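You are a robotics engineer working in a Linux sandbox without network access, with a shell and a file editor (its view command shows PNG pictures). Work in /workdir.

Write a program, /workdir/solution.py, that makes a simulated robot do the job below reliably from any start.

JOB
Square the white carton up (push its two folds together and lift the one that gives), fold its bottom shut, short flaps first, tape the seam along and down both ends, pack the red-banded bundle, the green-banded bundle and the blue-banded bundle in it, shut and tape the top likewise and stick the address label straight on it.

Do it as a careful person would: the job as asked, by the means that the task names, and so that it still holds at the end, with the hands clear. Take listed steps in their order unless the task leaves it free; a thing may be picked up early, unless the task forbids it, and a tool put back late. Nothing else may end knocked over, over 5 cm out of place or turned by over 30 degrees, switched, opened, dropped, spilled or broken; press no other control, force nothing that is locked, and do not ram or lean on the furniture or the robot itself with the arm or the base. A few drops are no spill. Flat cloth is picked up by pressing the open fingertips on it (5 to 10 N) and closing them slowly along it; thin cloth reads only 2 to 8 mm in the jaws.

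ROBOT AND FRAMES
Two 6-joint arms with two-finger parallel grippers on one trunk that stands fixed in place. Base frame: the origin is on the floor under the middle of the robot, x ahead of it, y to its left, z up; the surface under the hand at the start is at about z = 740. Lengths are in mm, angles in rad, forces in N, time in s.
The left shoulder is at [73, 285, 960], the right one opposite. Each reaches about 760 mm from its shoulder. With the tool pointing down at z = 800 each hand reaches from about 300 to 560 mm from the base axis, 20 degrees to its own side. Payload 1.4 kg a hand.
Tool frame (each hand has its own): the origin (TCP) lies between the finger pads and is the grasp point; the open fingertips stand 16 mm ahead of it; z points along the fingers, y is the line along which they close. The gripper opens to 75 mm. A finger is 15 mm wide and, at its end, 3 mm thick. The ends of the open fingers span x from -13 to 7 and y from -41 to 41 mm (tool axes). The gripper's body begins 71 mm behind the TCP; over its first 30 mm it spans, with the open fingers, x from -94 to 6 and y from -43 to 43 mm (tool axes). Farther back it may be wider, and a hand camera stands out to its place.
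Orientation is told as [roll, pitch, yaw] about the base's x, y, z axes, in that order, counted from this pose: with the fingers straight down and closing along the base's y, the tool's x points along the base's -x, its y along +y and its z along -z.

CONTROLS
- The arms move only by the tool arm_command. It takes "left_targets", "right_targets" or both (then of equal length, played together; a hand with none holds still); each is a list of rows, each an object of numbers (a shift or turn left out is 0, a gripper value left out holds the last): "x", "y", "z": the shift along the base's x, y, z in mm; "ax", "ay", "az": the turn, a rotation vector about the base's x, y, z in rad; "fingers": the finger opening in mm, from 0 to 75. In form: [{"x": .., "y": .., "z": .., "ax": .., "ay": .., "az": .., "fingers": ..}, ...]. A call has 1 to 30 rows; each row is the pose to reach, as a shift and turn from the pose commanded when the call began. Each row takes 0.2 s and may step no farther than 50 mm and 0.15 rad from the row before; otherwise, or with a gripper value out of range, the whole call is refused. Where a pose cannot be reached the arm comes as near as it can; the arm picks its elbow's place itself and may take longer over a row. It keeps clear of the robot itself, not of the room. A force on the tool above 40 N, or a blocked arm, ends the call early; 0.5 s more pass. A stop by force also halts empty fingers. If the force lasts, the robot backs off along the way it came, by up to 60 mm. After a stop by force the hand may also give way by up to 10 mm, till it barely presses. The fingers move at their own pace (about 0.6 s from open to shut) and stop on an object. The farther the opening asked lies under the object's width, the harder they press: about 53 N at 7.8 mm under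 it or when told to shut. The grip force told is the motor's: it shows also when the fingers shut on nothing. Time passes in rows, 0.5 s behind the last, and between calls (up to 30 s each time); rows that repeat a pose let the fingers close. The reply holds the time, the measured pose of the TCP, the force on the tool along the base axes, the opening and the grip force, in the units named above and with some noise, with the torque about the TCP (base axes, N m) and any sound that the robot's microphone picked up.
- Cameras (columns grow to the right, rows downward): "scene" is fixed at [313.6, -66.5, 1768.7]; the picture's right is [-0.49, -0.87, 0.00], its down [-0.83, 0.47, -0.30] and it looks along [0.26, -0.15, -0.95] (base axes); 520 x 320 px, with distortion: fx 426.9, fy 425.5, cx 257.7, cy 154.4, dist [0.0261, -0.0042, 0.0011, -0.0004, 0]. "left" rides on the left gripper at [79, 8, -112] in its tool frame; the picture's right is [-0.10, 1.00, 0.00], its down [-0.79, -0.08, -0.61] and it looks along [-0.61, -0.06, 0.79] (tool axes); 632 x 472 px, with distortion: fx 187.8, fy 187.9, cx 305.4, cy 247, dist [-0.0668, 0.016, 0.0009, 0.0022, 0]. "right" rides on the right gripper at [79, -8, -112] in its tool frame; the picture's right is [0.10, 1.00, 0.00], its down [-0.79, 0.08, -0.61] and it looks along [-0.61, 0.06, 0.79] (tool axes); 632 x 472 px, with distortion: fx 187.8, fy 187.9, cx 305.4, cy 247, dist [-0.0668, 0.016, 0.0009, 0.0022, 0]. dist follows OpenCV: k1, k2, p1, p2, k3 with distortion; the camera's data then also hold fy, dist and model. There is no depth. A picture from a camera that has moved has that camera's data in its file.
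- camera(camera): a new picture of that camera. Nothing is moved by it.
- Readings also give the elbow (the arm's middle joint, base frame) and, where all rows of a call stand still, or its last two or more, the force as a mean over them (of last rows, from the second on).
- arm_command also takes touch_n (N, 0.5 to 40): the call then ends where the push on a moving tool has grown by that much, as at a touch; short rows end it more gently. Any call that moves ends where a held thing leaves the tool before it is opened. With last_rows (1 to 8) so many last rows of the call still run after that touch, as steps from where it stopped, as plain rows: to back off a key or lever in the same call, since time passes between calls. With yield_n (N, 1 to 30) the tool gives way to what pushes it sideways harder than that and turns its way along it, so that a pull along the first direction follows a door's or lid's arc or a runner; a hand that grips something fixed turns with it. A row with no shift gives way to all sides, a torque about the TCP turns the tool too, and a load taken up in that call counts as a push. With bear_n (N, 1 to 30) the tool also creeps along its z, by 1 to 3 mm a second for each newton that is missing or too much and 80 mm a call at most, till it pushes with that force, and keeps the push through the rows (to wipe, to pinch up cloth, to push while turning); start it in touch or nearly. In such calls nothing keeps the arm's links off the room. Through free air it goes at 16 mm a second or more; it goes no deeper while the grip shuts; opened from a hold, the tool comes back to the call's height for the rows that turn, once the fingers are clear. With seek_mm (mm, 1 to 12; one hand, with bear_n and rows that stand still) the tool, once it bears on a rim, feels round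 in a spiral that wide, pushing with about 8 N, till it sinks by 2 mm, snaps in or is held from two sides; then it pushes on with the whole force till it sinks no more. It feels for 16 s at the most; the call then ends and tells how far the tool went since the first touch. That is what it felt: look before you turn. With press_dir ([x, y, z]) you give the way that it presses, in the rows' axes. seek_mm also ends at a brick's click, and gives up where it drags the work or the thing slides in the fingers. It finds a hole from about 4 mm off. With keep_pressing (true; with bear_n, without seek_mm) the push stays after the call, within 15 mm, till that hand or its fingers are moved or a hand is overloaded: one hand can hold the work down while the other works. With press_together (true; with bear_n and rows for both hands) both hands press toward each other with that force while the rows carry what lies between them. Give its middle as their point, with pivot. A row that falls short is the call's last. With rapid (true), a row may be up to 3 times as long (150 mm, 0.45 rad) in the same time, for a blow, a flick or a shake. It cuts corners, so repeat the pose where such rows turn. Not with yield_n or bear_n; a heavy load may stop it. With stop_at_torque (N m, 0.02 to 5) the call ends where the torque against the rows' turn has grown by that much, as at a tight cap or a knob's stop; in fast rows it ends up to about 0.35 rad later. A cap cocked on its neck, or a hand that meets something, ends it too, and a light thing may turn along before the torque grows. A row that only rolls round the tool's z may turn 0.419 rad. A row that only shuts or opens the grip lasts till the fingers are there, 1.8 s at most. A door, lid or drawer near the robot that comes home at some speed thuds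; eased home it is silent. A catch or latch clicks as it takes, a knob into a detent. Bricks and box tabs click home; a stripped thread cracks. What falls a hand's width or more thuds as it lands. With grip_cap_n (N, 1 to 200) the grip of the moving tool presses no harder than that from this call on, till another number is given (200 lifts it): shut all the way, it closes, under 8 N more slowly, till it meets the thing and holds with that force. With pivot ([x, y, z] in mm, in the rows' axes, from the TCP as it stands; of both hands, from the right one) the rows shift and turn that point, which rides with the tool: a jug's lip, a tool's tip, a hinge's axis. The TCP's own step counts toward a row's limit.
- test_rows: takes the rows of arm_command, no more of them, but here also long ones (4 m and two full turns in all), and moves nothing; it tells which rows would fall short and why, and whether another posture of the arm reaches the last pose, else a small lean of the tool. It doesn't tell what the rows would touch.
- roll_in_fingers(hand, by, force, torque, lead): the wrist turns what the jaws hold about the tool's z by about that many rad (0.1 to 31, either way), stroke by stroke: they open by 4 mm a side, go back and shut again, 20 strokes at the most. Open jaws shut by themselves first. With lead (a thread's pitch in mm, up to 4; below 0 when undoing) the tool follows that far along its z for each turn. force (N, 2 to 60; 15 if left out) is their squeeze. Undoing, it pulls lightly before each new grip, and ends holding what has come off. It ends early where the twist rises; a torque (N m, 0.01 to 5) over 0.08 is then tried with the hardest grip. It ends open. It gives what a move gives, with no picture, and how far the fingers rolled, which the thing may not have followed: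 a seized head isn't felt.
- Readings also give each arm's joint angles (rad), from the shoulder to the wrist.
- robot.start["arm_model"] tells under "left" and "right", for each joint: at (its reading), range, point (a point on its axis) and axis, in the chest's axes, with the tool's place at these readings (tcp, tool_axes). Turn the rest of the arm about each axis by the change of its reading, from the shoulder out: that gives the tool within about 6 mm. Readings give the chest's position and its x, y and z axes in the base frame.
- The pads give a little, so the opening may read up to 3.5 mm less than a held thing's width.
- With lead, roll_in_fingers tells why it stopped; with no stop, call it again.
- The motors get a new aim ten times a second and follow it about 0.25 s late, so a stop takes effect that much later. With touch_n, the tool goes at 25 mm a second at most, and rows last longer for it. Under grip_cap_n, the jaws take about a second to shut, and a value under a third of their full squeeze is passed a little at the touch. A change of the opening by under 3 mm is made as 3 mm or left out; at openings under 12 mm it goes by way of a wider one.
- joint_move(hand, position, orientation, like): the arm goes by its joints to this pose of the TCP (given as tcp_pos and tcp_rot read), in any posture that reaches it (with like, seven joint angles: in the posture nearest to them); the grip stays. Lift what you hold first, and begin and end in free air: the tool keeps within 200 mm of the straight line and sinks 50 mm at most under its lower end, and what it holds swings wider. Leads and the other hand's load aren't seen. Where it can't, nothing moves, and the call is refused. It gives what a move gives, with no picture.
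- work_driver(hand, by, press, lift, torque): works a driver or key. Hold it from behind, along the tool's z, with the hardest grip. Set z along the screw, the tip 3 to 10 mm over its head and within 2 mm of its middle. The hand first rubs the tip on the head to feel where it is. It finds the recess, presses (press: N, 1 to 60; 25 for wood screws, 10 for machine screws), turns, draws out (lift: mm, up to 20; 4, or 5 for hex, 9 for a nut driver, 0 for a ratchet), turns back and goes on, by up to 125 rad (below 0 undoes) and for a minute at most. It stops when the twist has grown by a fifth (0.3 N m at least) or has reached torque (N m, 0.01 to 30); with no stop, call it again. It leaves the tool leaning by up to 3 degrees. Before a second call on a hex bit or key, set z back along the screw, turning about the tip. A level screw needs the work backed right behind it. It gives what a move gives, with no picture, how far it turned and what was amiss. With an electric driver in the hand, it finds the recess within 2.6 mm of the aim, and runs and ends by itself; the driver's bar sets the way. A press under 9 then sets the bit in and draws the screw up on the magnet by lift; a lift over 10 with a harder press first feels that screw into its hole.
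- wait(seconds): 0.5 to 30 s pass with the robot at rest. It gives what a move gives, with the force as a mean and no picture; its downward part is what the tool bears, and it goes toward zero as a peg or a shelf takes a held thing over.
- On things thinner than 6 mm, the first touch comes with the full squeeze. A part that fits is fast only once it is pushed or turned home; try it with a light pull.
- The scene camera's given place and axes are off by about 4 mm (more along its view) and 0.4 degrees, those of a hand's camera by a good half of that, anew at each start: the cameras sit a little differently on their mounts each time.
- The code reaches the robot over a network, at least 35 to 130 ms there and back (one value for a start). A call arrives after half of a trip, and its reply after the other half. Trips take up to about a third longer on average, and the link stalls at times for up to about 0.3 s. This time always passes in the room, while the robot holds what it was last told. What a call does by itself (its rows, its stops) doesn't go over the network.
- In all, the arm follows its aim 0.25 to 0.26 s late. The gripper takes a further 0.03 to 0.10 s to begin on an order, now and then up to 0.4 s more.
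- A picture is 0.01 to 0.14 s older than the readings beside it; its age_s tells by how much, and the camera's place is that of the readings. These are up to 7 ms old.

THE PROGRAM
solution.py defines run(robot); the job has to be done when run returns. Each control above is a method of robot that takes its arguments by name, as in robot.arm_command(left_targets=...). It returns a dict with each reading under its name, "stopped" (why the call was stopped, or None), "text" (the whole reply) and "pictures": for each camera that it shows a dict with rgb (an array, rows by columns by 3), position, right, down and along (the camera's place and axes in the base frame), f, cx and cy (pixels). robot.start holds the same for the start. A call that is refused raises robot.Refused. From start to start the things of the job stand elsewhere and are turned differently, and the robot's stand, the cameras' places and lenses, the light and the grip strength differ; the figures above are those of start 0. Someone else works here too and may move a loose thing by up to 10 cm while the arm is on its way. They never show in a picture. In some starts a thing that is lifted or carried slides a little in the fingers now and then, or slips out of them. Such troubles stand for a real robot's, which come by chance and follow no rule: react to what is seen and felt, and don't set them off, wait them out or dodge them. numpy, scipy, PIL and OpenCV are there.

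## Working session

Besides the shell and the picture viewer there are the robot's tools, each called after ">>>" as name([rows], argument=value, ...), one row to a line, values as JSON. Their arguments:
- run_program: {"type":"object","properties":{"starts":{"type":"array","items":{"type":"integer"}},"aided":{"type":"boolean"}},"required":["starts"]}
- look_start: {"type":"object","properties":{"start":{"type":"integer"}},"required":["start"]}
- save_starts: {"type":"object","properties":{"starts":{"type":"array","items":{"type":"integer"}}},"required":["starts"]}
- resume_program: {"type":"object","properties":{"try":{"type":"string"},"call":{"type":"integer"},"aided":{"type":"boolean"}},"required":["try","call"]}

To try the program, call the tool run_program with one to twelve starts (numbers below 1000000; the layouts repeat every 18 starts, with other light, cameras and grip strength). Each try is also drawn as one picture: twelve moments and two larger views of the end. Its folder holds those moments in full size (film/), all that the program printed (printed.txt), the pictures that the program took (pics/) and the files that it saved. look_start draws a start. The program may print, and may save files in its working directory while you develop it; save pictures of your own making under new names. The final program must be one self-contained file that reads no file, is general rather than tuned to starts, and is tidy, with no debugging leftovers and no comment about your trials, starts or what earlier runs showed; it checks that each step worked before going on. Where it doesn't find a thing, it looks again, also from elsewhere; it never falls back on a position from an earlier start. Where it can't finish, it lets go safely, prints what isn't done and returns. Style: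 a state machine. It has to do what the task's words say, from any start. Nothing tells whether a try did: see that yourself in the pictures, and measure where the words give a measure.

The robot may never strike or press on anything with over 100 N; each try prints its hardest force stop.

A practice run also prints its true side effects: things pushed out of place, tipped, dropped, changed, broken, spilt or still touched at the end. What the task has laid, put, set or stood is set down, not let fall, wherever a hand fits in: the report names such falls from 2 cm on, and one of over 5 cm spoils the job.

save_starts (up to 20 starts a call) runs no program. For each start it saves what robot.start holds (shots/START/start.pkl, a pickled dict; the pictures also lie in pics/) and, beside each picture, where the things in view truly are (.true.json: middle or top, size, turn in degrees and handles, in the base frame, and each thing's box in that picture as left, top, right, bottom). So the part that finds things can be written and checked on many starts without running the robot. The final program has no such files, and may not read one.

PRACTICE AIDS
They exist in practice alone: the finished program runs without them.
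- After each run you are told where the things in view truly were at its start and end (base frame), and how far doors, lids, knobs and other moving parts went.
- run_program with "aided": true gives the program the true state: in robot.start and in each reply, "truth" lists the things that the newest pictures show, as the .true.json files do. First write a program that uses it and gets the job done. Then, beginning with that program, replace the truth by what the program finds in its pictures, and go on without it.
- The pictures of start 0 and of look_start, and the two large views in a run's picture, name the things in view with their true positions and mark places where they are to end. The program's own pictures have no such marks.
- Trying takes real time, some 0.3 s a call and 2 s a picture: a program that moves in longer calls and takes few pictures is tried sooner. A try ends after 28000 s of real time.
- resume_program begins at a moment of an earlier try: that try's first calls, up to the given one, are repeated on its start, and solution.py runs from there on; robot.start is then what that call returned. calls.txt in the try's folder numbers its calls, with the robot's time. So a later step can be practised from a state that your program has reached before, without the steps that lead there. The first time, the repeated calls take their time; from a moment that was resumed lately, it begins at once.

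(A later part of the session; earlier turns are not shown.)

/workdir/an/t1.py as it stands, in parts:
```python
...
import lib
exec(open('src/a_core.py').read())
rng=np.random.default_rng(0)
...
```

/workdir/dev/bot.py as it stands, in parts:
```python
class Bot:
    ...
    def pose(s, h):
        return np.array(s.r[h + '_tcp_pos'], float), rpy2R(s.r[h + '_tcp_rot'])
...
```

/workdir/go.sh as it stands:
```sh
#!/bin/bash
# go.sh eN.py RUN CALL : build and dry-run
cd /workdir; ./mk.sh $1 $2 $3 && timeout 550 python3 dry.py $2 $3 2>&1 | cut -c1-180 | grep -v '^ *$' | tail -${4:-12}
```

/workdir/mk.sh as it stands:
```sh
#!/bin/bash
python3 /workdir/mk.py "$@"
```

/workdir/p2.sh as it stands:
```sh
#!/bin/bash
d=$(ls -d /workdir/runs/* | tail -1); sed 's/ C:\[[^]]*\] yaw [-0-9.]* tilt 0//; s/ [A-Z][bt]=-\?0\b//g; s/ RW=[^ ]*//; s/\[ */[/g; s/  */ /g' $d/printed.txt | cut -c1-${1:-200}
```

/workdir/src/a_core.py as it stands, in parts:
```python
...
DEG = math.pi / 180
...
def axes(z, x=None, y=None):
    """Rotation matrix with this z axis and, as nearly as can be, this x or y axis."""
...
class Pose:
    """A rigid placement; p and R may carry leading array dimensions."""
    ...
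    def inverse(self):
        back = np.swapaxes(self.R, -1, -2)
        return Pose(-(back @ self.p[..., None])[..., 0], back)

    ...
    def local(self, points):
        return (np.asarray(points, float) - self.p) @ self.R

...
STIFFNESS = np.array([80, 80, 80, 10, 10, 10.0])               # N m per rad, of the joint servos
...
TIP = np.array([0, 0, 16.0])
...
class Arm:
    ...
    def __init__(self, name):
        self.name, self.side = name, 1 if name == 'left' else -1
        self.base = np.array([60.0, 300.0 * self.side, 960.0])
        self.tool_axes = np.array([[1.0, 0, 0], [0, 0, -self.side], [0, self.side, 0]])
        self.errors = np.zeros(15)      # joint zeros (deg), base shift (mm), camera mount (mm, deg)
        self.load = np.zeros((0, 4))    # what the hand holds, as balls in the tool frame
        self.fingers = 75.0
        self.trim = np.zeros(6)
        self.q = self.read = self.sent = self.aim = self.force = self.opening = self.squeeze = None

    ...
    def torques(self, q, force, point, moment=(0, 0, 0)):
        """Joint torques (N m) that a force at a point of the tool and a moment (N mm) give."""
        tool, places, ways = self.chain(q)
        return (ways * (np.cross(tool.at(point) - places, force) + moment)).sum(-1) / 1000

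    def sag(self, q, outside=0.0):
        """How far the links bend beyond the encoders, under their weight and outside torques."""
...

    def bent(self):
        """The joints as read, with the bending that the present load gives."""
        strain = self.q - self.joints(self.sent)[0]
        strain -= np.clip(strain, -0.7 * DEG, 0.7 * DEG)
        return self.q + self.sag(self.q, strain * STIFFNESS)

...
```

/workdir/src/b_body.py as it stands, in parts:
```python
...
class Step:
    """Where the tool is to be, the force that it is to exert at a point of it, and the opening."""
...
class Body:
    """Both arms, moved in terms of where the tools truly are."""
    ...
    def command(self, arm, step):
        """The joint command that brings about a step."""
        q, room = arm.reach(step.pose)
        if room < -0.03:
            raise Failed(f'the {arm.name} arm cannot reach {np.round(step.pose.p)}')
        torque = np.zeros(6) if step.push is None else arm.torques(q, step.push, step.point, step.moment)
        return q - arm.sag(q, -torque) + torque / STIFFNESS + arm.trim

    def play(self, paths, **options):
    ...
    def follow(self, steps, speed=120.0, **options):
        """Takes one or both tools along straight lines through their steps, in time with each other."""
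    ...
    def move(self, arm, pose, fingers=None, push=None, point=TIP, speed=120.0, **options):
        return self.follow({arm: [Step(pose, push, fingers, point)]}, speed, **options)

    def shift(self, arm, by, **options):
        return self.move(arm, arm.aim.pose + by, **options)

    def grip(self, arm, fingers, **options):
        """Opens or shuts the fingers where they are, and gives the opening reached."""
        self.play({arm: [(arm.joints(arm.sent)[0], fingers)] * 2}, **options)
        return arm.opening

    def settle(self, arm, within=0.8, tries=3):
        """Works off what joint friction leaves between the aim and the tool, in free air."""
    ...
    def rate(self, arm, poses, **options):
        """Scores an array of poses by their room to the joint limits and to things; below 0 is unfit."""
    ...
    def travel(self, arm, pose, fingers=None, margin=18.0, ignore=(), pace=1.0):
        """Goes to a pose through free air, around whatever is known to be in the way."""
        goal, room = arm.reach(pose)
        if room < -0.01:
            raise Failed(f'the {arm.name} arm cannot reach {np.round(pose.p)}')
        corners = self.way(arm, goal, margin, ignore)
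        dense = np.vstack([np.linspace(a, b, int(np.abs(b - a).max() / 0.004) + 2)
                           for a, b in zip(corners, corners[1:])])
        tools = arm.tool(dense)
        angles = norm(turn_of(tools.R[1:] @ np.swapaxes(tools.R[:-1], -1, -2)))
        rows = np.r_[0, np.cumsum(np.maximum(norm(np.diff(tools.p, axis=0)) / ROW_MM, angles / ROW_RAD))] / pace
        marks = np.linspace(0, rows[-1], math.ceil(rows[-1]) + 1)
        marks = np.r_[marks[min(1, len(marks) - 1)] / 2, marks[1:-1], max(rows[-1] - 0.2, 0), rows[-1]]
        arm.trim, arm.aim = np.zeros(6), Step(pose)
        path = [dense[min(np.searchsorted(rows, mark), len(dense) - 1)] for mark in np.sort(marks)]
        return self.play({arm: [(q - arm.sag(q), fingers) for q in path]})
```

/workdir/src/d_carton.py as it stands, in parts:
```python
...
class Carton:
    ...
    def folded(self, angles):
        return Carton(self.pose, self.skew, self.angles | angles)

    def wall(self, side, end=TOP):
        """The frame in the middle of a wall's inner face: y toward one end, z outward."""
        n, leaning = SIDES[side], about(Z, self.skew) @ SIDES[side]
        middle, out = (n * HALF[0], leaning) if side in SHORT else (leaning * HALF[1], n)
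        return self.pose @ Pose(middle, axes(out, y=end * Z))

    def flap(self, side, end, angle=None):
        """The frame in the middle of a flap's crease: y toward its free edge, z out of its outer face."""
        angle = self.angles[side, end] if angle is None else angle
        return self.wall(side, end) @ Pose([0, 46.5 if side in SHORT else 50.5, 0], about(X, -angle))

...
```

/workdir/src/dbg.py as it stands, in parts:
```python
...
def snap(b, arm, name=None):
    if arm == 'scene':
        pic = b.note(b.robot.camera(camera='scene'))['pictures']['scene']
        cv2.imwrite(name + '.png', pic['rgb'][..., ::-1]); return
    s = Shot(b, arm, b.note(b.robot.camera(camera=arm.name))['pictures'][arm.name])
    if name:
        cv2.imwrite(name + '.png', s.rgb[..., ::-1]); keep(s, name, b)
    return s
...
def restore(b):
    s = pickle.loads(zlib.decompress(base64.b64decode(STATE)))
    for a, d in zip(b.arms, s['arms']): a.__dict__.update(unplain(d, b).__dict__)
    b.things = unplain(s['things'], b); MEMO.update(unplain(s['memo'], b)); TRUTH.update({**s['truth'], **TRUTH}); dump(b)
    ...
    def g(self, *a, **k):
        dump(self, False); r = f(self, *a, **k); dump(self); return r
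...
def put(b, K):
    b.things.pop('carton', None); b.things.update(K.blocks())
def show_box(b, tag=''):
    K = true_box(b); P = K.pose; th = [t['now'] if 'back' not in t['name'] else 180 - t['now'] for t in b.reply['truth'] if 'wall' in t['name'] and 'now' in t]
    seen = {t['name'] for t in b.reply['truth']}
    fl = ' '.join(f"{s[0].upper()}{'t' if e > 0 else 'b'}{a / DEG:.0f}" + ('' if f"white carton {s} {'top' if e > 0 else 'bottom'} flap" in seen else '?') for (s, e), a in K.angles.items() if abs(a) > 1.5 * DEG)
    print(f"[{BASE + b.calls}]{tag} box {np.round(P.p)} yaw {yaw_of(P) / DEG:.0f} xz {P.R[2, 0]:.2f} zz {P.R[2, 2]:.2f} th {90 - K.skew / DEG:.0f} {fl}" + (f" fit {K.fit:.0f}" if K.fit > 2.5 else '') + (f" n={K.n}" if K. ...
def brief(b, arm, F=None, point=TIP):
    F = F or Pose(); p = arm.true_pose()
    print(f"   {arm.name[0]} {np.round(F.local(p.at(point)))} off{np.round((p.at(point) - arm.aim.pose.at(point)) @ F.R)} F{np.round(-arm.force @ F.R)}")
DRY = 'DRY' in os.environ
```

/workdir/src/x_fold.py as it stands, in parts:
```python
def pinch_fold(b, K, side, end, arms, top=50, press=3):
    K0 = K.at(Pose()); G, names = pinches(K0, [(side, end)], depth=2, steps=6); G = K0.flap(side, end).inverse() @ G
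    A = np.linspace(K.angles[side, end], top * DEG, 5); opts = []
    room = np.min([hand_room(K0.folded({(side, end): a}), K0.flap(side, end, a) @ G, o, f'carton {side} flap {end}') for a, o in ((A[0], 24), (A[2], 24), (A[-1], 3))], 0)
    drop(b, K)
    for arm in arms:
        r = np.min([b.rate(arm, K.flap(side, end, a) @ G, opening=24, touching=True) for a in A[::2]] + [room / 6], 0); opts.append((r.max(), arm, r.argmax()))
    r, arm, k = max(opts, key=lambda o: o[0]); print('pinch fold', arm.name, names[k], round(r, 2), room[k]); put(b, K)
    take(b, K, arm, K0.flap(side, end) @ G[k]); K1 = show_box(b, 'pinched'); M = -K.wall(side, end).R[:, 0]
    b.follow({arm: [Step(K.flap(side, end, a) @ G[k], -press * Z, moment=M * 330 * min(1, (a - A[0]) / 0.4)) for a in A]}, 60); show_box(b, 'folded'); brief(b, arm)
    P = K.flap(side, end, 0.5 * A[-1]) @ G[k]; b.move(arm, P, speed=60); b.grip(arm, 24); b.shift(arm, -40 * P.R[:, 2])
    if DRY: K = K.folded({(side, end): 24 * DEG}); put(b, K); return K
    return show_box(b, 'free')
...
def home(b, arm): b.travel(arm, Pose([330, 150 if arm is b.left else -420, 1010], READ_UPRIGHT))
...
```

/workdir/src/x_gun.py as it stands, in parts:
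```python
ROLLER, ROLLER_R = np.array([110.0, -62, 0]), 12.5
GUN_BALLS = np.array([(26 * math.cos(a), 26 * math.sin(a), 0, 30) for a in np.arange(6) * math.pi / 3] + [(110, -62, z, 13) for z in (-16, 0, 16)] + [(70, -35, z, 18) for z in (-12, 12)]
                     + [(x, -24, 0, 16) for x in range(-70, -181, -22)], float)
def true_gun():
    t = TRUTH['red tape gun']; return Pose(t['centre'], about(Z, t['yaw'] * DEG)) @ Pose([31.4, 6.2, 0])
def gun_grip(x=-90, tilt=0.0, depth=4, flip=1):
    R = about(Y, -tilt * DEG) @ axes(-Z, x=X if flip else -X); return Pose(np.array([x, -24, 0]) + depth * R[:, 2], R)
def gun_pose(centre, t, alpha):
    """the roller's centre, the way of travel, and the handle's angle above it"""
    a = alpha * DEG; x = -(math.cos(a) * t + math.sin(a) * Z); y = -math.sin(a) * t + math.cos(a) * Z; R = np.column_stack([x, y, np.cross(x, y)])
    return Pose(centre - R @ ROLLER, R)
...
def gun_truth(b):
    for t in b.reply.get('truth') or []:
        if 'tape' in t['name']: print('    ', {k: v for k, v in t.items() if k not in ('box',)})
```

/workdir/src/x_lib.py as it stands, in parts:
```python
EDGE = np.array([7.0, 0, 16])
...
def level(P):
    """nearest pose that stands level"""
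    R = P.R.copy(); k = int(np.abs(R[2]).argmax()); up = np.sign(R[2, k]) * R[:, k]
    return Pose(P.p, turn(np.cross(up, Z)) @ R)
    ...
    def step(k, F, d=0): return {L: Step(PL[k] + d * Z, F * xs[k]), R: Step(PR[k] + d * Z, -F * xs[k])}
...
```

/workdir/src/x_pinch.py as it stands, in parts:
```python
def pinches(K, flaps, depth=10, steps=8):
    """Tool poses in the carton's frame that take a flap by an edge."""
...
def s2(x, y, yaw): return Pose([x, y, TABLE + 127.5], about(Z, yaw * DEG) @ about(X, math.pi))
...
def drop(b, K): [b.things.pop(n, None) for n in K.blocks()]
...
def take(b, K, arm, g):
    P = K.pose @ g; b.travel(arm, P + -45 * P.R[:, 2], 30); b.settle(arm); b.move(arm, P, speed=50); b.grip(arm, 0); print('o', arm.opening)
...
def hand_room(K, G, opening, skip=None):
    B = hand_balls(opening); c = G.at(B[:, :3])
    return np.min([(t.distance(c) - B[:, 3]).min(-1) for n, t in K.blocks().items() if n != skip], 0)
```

```bash
cd /workdir && python3 - <<'E'
s=open('src/a_core.py').read()
s=s.replace("        self.fingers = 75.0\n","        self.weight = (0.0, TIP)        # its weight, and where in the tool frame that acts\n        self.fingers = 75.0\n")
s=s.replace("    def bent(self):","    def bearing(self, q):\n        \"\"\"The joint torques that carry what the hand holds.\"\"\"\n        return self.torques(q, self.weight[0] * Z, self.weight[1])\n\n    def bent(self):")
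open('src/a_core.py','w').write(s)
s=open('src/b_body.py').read()
s=s.replace("""        torque = np.zeros(6) if step.push is None else arm.torques(q, step.push, step.point, step.moment)
        return q - arm.sag(q, -torque) + torque / STIFFNESS + arm.trim
""","""        return arm.order(q, 0.0 if step.push is None else arm.torques(q, step.push, step.point, step.moment))
""").replace("[(q - arm.sag(q), fingers) for q in path]","[(arm.order(q), fingers) for q in path]")
open('src/b_body.py','w').write(s)
s=open('src/a_core.py').read()
s=s.replace("""    def bearing(self, q):
        \"\"\"The joint torques that carry what the hand holds.\"\"\"
        return self.torques(q, self.weight[0] * Z, self.weight[1])
""","""    def order(self, q, torque=0.0):
        \"\"\"The joint command that holds the arm at q, carries its load and exerts these torques.\"\"\"
        torque = torque + self.torques(q, self.weight[0] * Z, self.weight[1])
        return q - self.sag(q, -torque) + torque / STIFFNESS + self.trim
""")
open('src/a_core.py','w').write(s)
E
cat >> src/x_fold.py <<'E'
def carry_fold(b, K, arm, side, end, goal, top=75, press=3):
    K0 = K.at(Pose()); G, names = pinches(K0, [(side, end)], depth=4, steps=6); G = K0.flap(side, end).inverse() @ G; KG = K.at(goal)
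    A = np.linspace(K.angles[side, end], top * DEG, 5)
    room = np.min([hand_room(K0.folded({(side, end): a}), K0.flap(side, end, a) @ G, o, f'carton {side} flap {end}') for a, o in ((A[0], 24), (A[2], 24), (A[-1], 3))], 0); drop(b, K)
    r = np.min([b.rate(arm, F @ G, opening=24, touching=True) for F in [K.flap(side, end)] + [KG.flap(side, end, a) for a in A[::2]]] + [room / 6], 0); k = r.argmax(); print('carry fold', names[k], round(r[k], 2)); put(b, K); g = G[k]
    take(b, K, arm, K0.flap(side, end) @ g); drop(b, K)
    b.follow({arm: [Step(K.flap(side, end) @ g + 25 * Z), Step(KG.flap(side, end) @ g + 25 * Z), Step(KG.flap(side, end) @ g)]}, 70); b.settle(arm); show_box(b, 'moved'); M = -KG.wall(side, end).R[:, 0]
    b.follow({arm: [Step(KG.flap(side, end, a) @ g, -press * Z, moment=M * 330 * min(1, (a - A[0]) / 0.4)) for a in A]}, 60); show_box(b, 'folded'); brief(b, arm)
    P = KG.flap(side, end, 0.5 * A[-1]) @ g; b.move(arm, P, speed=60); b.grip(arm, 24); b.shift(arm, -40 * P.R[:, 2])
    if DRY: K = KG.folded({(side, end): 37 * DEG}); put(b, K); return K
    return show_box(b, 'free')
E
cat > src/e40.py <<'E'
def run(robot):
    b = Body(robot); restore(b); L, R = b.left, b.right
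    K = show_box(b); K.pose = level(K.pose)
    K = carry_fold(b, K, L, 'front', -1, s2(462, -132, -38)); K.pose = level(K.pose); home(b, L)
    G = true_gun(); g = gun_grip(-85, 15); P = G @ g; pt = g.local(ROLLER)
    b.travel(R, P + 70 * Z, 70); b.settle(R); b.things.pop('red tape gun'); b.move(R, P, speed=50); b.settle(R); b.grip(R, 0); print('o', R.opening)
    R.load = np.c_[g.local(GUN_BALLS[:, :3]), GUN_BALLS[:, 3]]; R.weight = (4.0, g.local([0, -8, 0])); b.shift(R, 60 * Z, speed=60)
    t = -K.pose.R[:, 0]; c = K.pose.p + 53.5 * Z; F = Pose(c, axes(Z, x=t))
    def at(s, h, a): return gun_pose(c + s * t + h * Z, t, a) @ g
    b.travel(R, at(-160, -40, 80)); brief(b, R, F, pt); gun_truth(b)
    Rm = axes(-Z * math.cos(0.55) - t * math.sin(0.55), x=t)
    def hold(h, o, f): return Step(Pose(c + 45 * t + h * Z - Rm @ EDGE, Rm), -f * Z, o, EDGE)
    b.travel(L, hold(75, 75, 0).pose, 75); b.settle(L)
    for x in ((45, 75, 0), (25, 70, 6), (10, 55, 11), (0, 44, 14), (0, 44, 17)):
        b.follow({L: [hold(*x)]}, 50); show_box(b, x); brief(b, L, F, EDGE)
    snap(b, L, 'l0'); print(' ' * 2500)
E
./go.sh e40.py 051 186 60 | grep -v '^\['
```

```text
state of call 185
carry fold ('front', -1, -89, 73.0, 'free', 75, -1) 1.0
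o 0.0
   l [387. -87. 903.] off[ -4.   4. -34.] F[ 0. -0.  1.]
o 0.0
   r [-191.  -22.    0.] off[-31. -22.  40.] F[ 1.  1. -0.]
     {'name': 'red tape gun', 'centre': [199.0, -571.0, 769.0], 'size': [307.0, 125.0, 58.0], 'yaw': -15.0, 'tilt': 0, 'foot_top_z': [740.0, 798.0], 'handles': [[104.0, -564.0, 769
Traceback (most recent call last):
  File "/workdir/dry.py", line 45, in <module>
    runpy.run_path('/workdir/solution.py')['run'](Mock(st))
    ~~~~~~~~~~~~~~~~~~~~~~~~~~~~~~~~~~~~~~~~~~~~~^^^^^^^^^^
  File "/workdir/solution.py", line 1070, in run
    b.travel(L, hold(75, 75, 0).pose, 75); b.settle(L)
    ~~~~~~~~^^^^^^^^^^^^^^^^^^^^^^^^^^^^^
  File "/workdir/solution.py", line 500, in travel
    raise Failed(f'the {arm.name} arm cannot reach {np.round(pose.p)}')
<run_path>.Failed: the left arm cannot reach [ 425. -103. 1013.]
```

```bash
cd /workdir && sed -i 's/0\.55/0.78/g' src/e40.py && ./go.sh e40.py 051 186 3
```

```text
state of call 185
   l [126. -14. -95.] off[ 81. -14. -95.] F[-0. -0.  1.]
[211](0, 44, 17) box [ 448. -196.  866.] yaw -76 xz -0.00 zz -1.00 th 87 Lb84 Rb90 Bb37
   l [ 146.  -17. -110.] off[ 101.  -17. -110.] F[-0. -0.  1.]
```

>>> resume_program(try="051_start1", call=186, aided=true)

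```text
start 1: the program ran to its end; ended at 432 s after 32 calls; force stops 0; side effects: order carton front bottom is still touched; order gun is still touched; picture: runs/052_start1/film.png
truly, at the start (base frame, mm): red-banded bundle middle [689.0, 39.0, 757.0], turned 144.0 degrees; white carton inside top [359.0, -190.0, 818.0], turned -107.0 degrees; green-banded bundle middle [497.0, -15.0, 757.0], turned 33.0 degrees; blue-banded bundle middle [592.0, -75.0, 757.0], turned -135.0 degrees; address label middle [763.0, -82.0, 815.0], turned -155.0 degrees; white carton left bottom flap middle [331.0, -145.0, 748.0], turned to 0.0 degrees (shut 90.0, open 0.0); white carton front bottom flap middle [317.0, -177.0, 742.0], turned to 0.0 degrees (shut 90.0, open 0.0); white carton left wall middle [412.0, -169.0, 748.0], turned to 2.0 degrees (shut 90.0, open 0.0); white carton back bottom flap middle [274.0, -321.0, 751.0], turned to 0.0 degrees (shut 90.0, open 0.0); white carton back wall middle [359.0, -346.0, 751.0], turned to 178.0 degrees (shut 90.0, open 0.0); white carton left top flap middle [494.0, -193.0, 748.0], turned to 0.0 degrees (shut 90.0, open 0.0); white carton front top flap middle [487.0, -228.0, 742.0], turned to 0.0 degrees (shut 90.0, open 0.0); white carton back top flap middle [444.0, -372.0, 751.0], turned to 0.0 degrees (shut 90.0, open 0.0); red tape gun middle [199.0, -571.0, 769.0], turned -15.0 degrees; carton leaflet middle [647.0, -493.0, 873.0], turned -129.0 degrees
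truly, at the end (base frame, mm): white carton middle [421.0, -172.0, 866.0], turned -43.0 degrees; red-banded bundle middle [722.0, 73.0, 757.0], turned 138.0 degrees; white carton inside top [473.0, -116.0, 911.0], turned -43.0 degrees; green-banded bundle middle [615.0, 103.0, 757.0], turned 42.0 degrees; blue-banded bundle middle [664.0, 22.0, 757.0], turned -132.0 degrees; address label middle [763.0, -82.0, 815.0], turned -155.0 degrees; white carton front bottom flap middle [436.0, -155.0, 948.0], turned to 36.7 degrees (shut 90.0, open 0.0); white carton left bottom flap middle [420.0, -69.0, 914.0], turned to 88.4 degrees (shut 90.0, open 0.0); red tape gun middle [589.0, -285.0, 1031.0], turned -37.0 degrees; white carton left wall middle [394.0, -42.0, 866.0], turned to 87.4 degrees (shut 90.0, open 0.0); white carton back bottom flap middle [515.0, -81.0, 948.0], turned to 36.7 degrees (shut 90.0, open 0.0); white carton right bottom flap middle [530.0, -167.0, 914.0], turned to 89.2 degrees (shut 90.0, open 0.0); white carton back wall middle [530.0, -64.0, 867.0], turned to 92.6 degrees (shut 90.0, open 0.0); white carton front top flap middle [420.0, -174.0, 778.0], turned to -3.0 degrees (shut 90.0, open 0.0); white carton left top flap middle [394.0, -42.0, 781.0], turned to 1.2 degrees (shut 90.0, open 0.0); white carton right wall middle [557.0, -194.0, 866.0], turned to 87.4 degrees (shut 90.0, open 0.0)
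truly, parts that move: white carton left bottom flap turns from 90 (shut) to 0 (open) degrees: 0 at the start, 0 to 88.5 on the way, 88.4 at the end; white carton front bottom flap turns from 90 (shut) to 0 (open) degrees: 0 at the start, -1.8 to 49.8 on the way, 36.7 at the end; white carton left wall turns from 90 (shut) to 0 (open) degrees: 2 at the start, 2 to 90.1 on the way, 87.4 at the end; white carton back bottom flap turns from 90 (shut) to 0 (open) degrees: 0 at the start, -1.4 to 75.4 on the way, 36.7 at the end; white carton back wall turns from 90 (shut) to 0 (open) degrees: 178 at the start, 89.9 to 178 on the way, 92.6 at the end; white carton left top flap turns from 90 (shut) to 0 (open) degrees: 0 at the start, 0 to 1.3 on the way, 1.2 at the end; white carton front top flap turns from 90 (shut) to 0 (open) degrees: 0 at the start, -3 to 0.7 on the way, -3 at the end; white carton back top flap turns from 90 (shut) to 0 (open) degrees: 0 at the start, -1 to 2 on the way, 1.5 at the end
```

```bash
cd /workdir && ./p2.sh
```

```text
[186] box [448. -196. 866.] yaw -76 xz -0.00 zz -1.00 th 87 Lb84 Rb90 Bb37
carry fold ('front', -1, -89, 73.0, 'free', 75, -1) 1.0
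o 2.3
[195]moved box [457. -139. 867.] yaw -39 xz 0.01 zz -1.00 th 87 Lb84 Rb90 Fb-2 Bb37
[196]folded box [478. -149. 897.] yaw -38 xz 0.15 zz -0.96 th 90 Lb87 Rb90 Fb50 Bb38
 l [410. -86. 986.] off[19. 4. 50.] F[2. -4. -11.]
[199]free box [454. -142. 866.] yaw -44 xz -0.00 zz -1.00 th 88 Lb88 Rb89 Fb30 Bb37
o 21.7
 r [-160. 2. -38.] off[-0. 2. 2.] F[4. 2. 3.]
 {'name': 'red tape gun', 'centre': [589.0, -286.0, 1032.0], 'size': [307.0, 125.0, 58.0], 'yaw': -37.0, 'tilt': 91, 'foot_top_z': [868.0, 1195.0], 'handles': [[563.0, -263.0, 1120.0]]}
[213](45, 75, 0) box [457. -142. 866.] yaw -44 xz -0.00 zz -1.00 th 88 Lb88 Rb89 Fb29 Bb40
 l [41. 3. 54.] off[-4. 3. 9.] F[-1. 1. -0.]
[214](25, 70, 6) box [462. -136. 866.] yaw -45 xz -0.00 zz -1.00 th 87 Lb88 Rb89 Fb38 Bb37
 l [51. 11. 15.] off[6. 11. -10.] F[-5. -0. -4.]
[215](10, 55, 11) box [472. -127. 866.] yaw -46 xz 0.00 zz -1.00 th 87 Lb88 Rb89 Ft-2 Fb35 Bb37
 l [56. 16. 1.] off[11. 16. -9.] F[3. -1. -12.]
[216](0, 44, 14) box [475. -118. 866.] yaw -43 xz 0.00 zz -1.00 th 87 Lb88 Rb89 Ft-3 Fb36 Bb37
 l [56. 17. 1.] off[11. 17. 1.] F[0. -1. -18.]
[217](0, 44, 17) box [475. -118. 866.] yaw -43 xz 0.00 zz -1.00 th 87 Lb88 Rb89 Ft-3 Fb37 Bb37
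 l [56. 17. 1.] off[11. 17. 1.] F[-5. -1. -20.]
 
```

```bash
cd /workdir && ls && wc -l src/*.py && cat go.sh p2.sh && cat src/a_core.py
```

```text
__pycache__
an
dev
dry.py
film.py
go.sh
kin0.py
lg.py
mk.py
mk.sh
p2.sh
pics
pr.sh
runs
shots
show.py
solution.py
src
start0
v
   260 src/a_core.py
   251 src/b_body.py
   168 src/c_see.py
    47 src/d_carton.py
   140 src/dbg.py
    11 src/e10.py
    34 src/e11.py
    34 src/e12.py
    23 src/e13.py
    17 src/e14.py
    24 src/e15.py
    13 src/e16.py
    19 src/e17.py
    16 src/e18.py
    28 src/e19.py
    29 src/e20.py
    24 src/e21.py
    19 src/e22.py
    23 src/e23.py
    30 src/e24.py
    22 src/e25.py
    20 src/e26.py
    30 src/e27.py
     4 src/e28.py
     8 src/e29.py
    13 src/e30.py
    11 src/e31.py
    14 src/e32.py
     9 src/e33.py
    15 src/e34.py
    11 src/e35.py
    13 src/e36.py
    10 src/e37.py
    12 src/e38.py
     6 src/e39.py
    16 src/e40.py
    34 src/e7.py
    21 src/e8.py
    27 src/e9.py
    18 src/off.py
    69 src/x_fold.py
    20 src/x_gun.py
    10 src/x_iron.py
    43 src/x_lib.py
    49 src/x_pinch.py
  1715 total
#!/bin/bash
# go.sh eN.py RUN CALL : build and dry-run
cd /workdir; ./mk.sh $1 $2 $3 && timeout 550 python3 dry.py $2 $3 2>&1 | cut -c1-180 | grep -v '^ *$' | tail -${4:-12}
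#!/bin/bash
d=$(ls -d /workdir/runs/* | tail -1); sed 's/ C:\[[^]]*\] yaw [-0-9.]* tilt 0//; s/ [A-Z][bt]=-\?0\b//g; s/ RW=[^ ]*//; s/\[ */[/g; s/  */ /g' $d/printed.txt | cut -c1-${1:-200}
import math

import cv2
import numpy as np
from scipy.ndimage import map_coordinates
from scipy.spatial.transform import Rotation

X, Y, Z = np.eye(3)
TABLE = 740.0
DEG = math.pi / 180


class Failed(Exception):
    """A step could not be done."""


# ---------------------------------------------------------------- geometry

def norm(v):
    return np.linalg.norm(v, axis=-1)


def unit(v):
    v = np.asarray(v, float)
    return v / norm(v)[..., None]


def turn(v):
    """Rotation matrix of a rotation vector (or of an array of them)."""
    return Rotation.from_rotvec(np.asarray(v, float)).as_matrix()


def turn_of(R):
    return Rotation.from_matrix(R).as_rotvec()


def about(axis, angle):
    """Rotation matrices about one unit axis."""
    K = np.array([[0, -axis[2], axis[1]], [axis[2], 0, -axis[0]], [-axis[1], axis[0], 0]], float)
    angle = np.asarray(angle, float)[..., None, None]
    return np.eye(3) + np.sin(angle) * K + (1 - np.cos(angle)) * (K @ K)


def wrap(angle):
    return (angle + math.pi) % (2 * math.pi) - math.pi


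def axes(z, x=None, y=None):
    """Rotation matrix with this z axis and, as nearly as can be, this x or y axis."""
    z = unit(z)
    if x is None:
        x = np.cross(y, z)
    x = unit(x - z * np.dot(x, z))
    return np.column_stack([x, np.cross(z, x), z])


class Pose:
    """A rigid placement; p and R may carry leading array dimensions."""

    def __init__(self, p=(0, 0, 0), R=np.eye(3)):
        self.p, self.R = np.array(p, float), np.array(R, float)

    def __matmul__(self, other):
        return Pose(self.p + (self.R @ other.p[..., None])[..., 0], self.R @ other.R)

    def __add__(self, shift):
        return Pose(self.p + shift, self.R)

    def __getitem__(self, index):
        return Pose(self.p[index], self.R[index])

    def inverse(self):
        back = np.swapaxes(self.R, -1, -2)
        return Pose(-(back @ self.p[..., None])[..., 0], back)

    def at(self, points):
        """Points of this frame in the outer frame."""
        points = np.asarray(points, float)
        if points.ndim == 1:
            return self.R @ points + self.p
        return points @ np.swapaxes(self.R, -1, -2) + self.p[..., None, :]

    def local(self, points):
        return (np.asarray(points, float) - self.p) @ self.R

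    def nudged(self, change):
        """Shifted by change[:3] and turned by change[3:] (degrees), both in its own axes."""
        return self @ Pose(change[:3], turn(np.asarray(change[3:6]) * DEG))

    def toward(self, other, part):
        return Pose(self.p + part * (other.p - self.p), turn(part * turn_of(other.R @ self.R.T)) @ self.R)

    def gap(self, other):
        return norm(other.p - self.p), norm(turn_of(other.R @ self.R.T))


def flat_pose(x, y, yaw, z=TABLE):
    return Pose([x, y, z], about(Z, yaw))


def yaw_of(pose):
    return math.atan2(pose.R[1, 0], pose.R[0, 0])


class Block:
    """An oriented box that the arms keep clear of."""

    def __init__(self, pose, size):
        self.pose, self.half = pose, np.asarray(size, float) / 2

    def distance(self, points):
        d = np.abs(self.pose.local(points)) - self.half
        return norm(np.maximum(d, 0)) + np.minimum(d.max(-1), 0)


def block(pose, low, high):
    low, high = np.array(low, float), np.array(high, float)
    return Block(pose @ Pose((low + high) / 2), high - low)


def solve(residual, x, prior, scale, rounds=5):
    """Robust least squares. prior holds the spread allowed to each unknown around its first value."""
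    x = np.array(x, float)
    first, prior = x.copy(), np.asarray(prior, float)
    for k in range(rounds):
        r = residual(x)
        if k % 3 == 0:
            J = np.array([(residual(x + 0.01 * e) - r) / 0.01 for e in np.eye(len(x))]).T
        width = scale * max(1.0, 2.0 ** (rounds - 3 - k))
        weight = 1 / (width ** 2 + r ** 2)
        H = J.T @ (J * weight[:, None]) + np.diag(prior ** -2.0)
        x -= np.linalg.solve(H, J.T @ (weight * r) + (x - first) / prior ** 2)
    return x, np.sqrt(np.diag(np.linalg.inv(H)))


# ---------------------------------------------------------------- arm model

LOW = np.array([-2.583, -1.536, 0.035, -1.536, 0.035, -2.059])
HIGH = np.array([3.019, 2.059, 3.054, 1.536, 3.107, 2.059])
STIFFNESS = np.array([80, 80, 80, 10, 10, 10.0])               # N m per rad, of the joint servos
FLEX = np.array([0.08, 0.08, 0.03, 0.35, 0.35, 0.35]) * DEG    # rad per N m, unseen by the encoders
PLAY = np.array([0, 0, 0, 0.13, 0.13, 0]) * DEG
UPPER_ARM, FOREARM, ELBOW_BEND = 264.0, math.hypot(245, 60), math.atan2(60, 245)
WRIST_TO_TOOL = np.array([44.0, 0, 166.3])
TIP = np.array([0, 0, 16.0])
READ_UPRIGHT = np.diag([-1.0, 1.0, -1.0])


def hand_balls(opening):
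    """The gripper and its camera as balls (x, y, z, radius) in the tool frame."""
    balls = []
    for side in (1, -1):
        for z, xs, r in ((14, (-6, 4), 2), (5, (-13, -4, 4), 3), (-7, (-22, -9, 3), 4.5), (-21, (-32, -15, 1), 7),
                         (-37, (-46, -24, -2), 10), (-58, (-80, -55, -30, -5), 14)):
            balls += [(x, side * (opening / 2 + r), z, r) for x in xs]
        balls += [(x, side * 26, -86, 19) for x in (-77, -44, -11)]
    balls += [(x, 0, -86, 19) for x in (-77, -11)] + [(-44, 0, z, 35) for z in (-120, -155, -190)]
    balls += [(10, 0, -125, 14), (40, 0, -125, 14), (82, -9, -120, 24), (82, 9, -120, 24)]
    return np.array(balls, float)


class Arm:
    """One arm: its kinematics, what was last read from it, and how far these readings are off."""

    def __init__(self, name):
        self.name, self.side = name, 1 if name == 'left' else -1
        self.base = np.array([60.0, 300.0 * self.side, 960.0])
        self.tool_axes = np.array([[1.0, 0, 0], [0, 0, -self.side], [0, self.side, 0]])
        self.errors = np.zeros(15)      # joint zeros (deg), base shift (mm), camera mount (mm, deg)
        self.load = np.zeros((0, 4))    # what the hand holds, as balls in the tool frame
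        self.weight = (0.0, TIP)        # its weight, and where in the tool frame that acts
        self.fingers = 75.0
        self.trim = np.zeros(6)
        self.q = self.read = self.sent = self.aim = self.force = self.opening = self.squeeze = None

    def chain(self, q):
        """Tool pose, joint places and joint axes for joint angles (or an array of them)."""
        q = np.asarray(q, float)
        R0 = about(Z, -self.side * q[..., 0])
        R1, R2, R3 = (R0 @ about(Y, q[..., 1:k].sum(-1)) for k in (2, 3, 4))
        R4 = R3 @ about(-self.side * X, q[..., 4])
        R = R4 @ about(Y, q[..., 5]) @ self.tool_axes
        shoulder = self.base + 20 * R0[..., 0]
        elbow = shoulder + UPPER_ARM * R1[..., 2]
        wrist = elbow + R2 @ np.array([-60.0, 0, 245])
        cross = wrist + 74 * R3[..., 2]
        places = np.stack([shoulder - 20 * R0[..., 0], shoulder, elbow, wrist, cross, cross], -2)
        ways = np.stack([-self.side * R0[..., 2], R0[..., 1], R0[..., 1], R0[..., 1],
                         -self.side * R3[..., 0], R4[..., 1]], -2)
        return Pose(cross + R @ WRIST_TO_TOOL, R), places, ways

    def tool(self, q):
        return self.chain(q)[0]

    def joints(self, pose):
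        """Joint angles for a tool pose (or an array of them), and their least room to a limit."""
        d = pose.p - pose.R @ WRIST_TO_TOOL - self.base
        heading = np.arctan2(d[..., 1], d[..., 0])
        R = about(Z, -heading) @ pose.R
        q4 = np.arccos(np.clip(-self.side * R[..., 1, 2], -1, 1))
        pitch = np.arctan2(R[..., 0, 2], R[..., 2, 2])
        roll = about(-self.side * X, -q4) @ about(Y, -pitch) @ R @ self.tool_axes.T
        out = np.hypot(d[..., 0], d[..., 1]) - 20 - 74 * np.sin(pitch)
        up = d[..., 2] - 74 * np.cos(pitch)
        c = (out ** 2 + up ** 2 - UPPER_ARM ** 2 - FOREARM ** 2) / (2 * UPPER_ARM * FOREARM)
        bend = np.arccos(np.clip(c, -1, 1))
        q1 = np.arctan2(out, up) - np.arctan2(FOREARM * np.sin(bend), UPPER_ARM + FOREARM * np.cos(bend))
        q2 = bend + ELBOW_BEND
        q = np.stack([-self.side * heading, q1, q2, wrap(pitch - q1 - q2), q4,
                      np.arctan2(roll[..., 0, 2], roll[..., 0, 0])], -1)
        room = np.minimum(np.minimum(q - LOW, HIGH - q).min(-1), bend - 0.25 - 3 * np.maximum(c - 1, 0))
        return q, room

    def torques(self, q, force, point, moment=(0, 0, 0)):
        """Joint torques (N m) that a force at a point of the tool and a moment (N mm) give."""
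        tool, places, ways = self.chain(q)
        return (ways * (np.cross(tool.at(point) - places, force) + moment)).sum(-1) / 1000

    def sag(self, q, outside=0.0):
        """How far the links bend beyond the encoders, under their weight and outside torques."""
        tool, places, ways = self.chain(q)
        masses = ((1.24, (places[1] + places[2]) / 2), (0.85, (places[2] + places[3]) / 2),
                  (0.46, 0.3 * places[3] + 0.7 * places[4]), (0.35, tool.at([-44, 0, -160])),
                  (0.6, tool.at([-35, 0, -90])))
        torque = np.zeros(6) + outside
        for k, (mass, centre) in enumerate(masses):
            torque[:k + 2] += (ways * np.cross(centre - places, -9.81e-3 * mass * Z)).sum(-1)[:k + 2]
        return FLEX * torque + PLAY * np.tanh(torque / 0.05)

    def order(self, q, torque=0.0):
        """The joint command that holds the arm at q, carries its load and exerts these torques."""
        torque = torque + self.torques(q, self.weight[0] * Z, self.weight[1])
        return q - self.sag(q, -torque) + torque / STIFFNESS + self.trim

    def bent(self):
        """The joints as read, with the bending that the present load gives."""
        strain = self.q - self.joints(self.sent)[0]
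        strain -= np.clip(strain, -0.7 * DEG, 0.7 * DEG)
        return self.q + self.sag(self.q, strain * STIFFNESS)

    def true_pose(self, bent=None, errors=None):
        bent = self.bent() if bent is None else bent
        errors = self.errors if errors is None else errors
        return self.tool(bent + errors[:6] * DEG) + errors[6:9]

    def reach(self, pose):
        """The readings at which the tool truly stands at this pose, and their room to the limits."""
        q, room = self.joints(pose + -self.errors[6:9])
        q = q - self.errors[:6] * DEG
        return q, np.minimum(room, np.minimum(q - LOW, HIGH - q).min(-1))

    def balls(self, q, opening=None, load=None):
        """Centres and radii of balls that fill the arm and its load, for readings q."""
        tool, places, _ = self.chain(np.asarray(q) + self.errors[:6] * DEG)
        hand = np.vstack([hand_balls(self.fingers if opening is None else opening),
                          self.load if load is None else load])
        links = [places[..., a, :] * (1 - t) + places[..., a + 1, :] * t
                 for a, t in ((1, 0.45), (1, 0.7), (1, 1), (2, 0.25), (2, 0.5), (2, 0.75), (2, 1), (3, 0.6))]
        centres = np.concatenate([np.stack(links, -2), tool.at(hand[:, :3])], -2) + self.errors[6:9]
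        return centres, np.r_[42, 42, 52, 48, 44, 40, 42, 40, hand[:, 3]]
```

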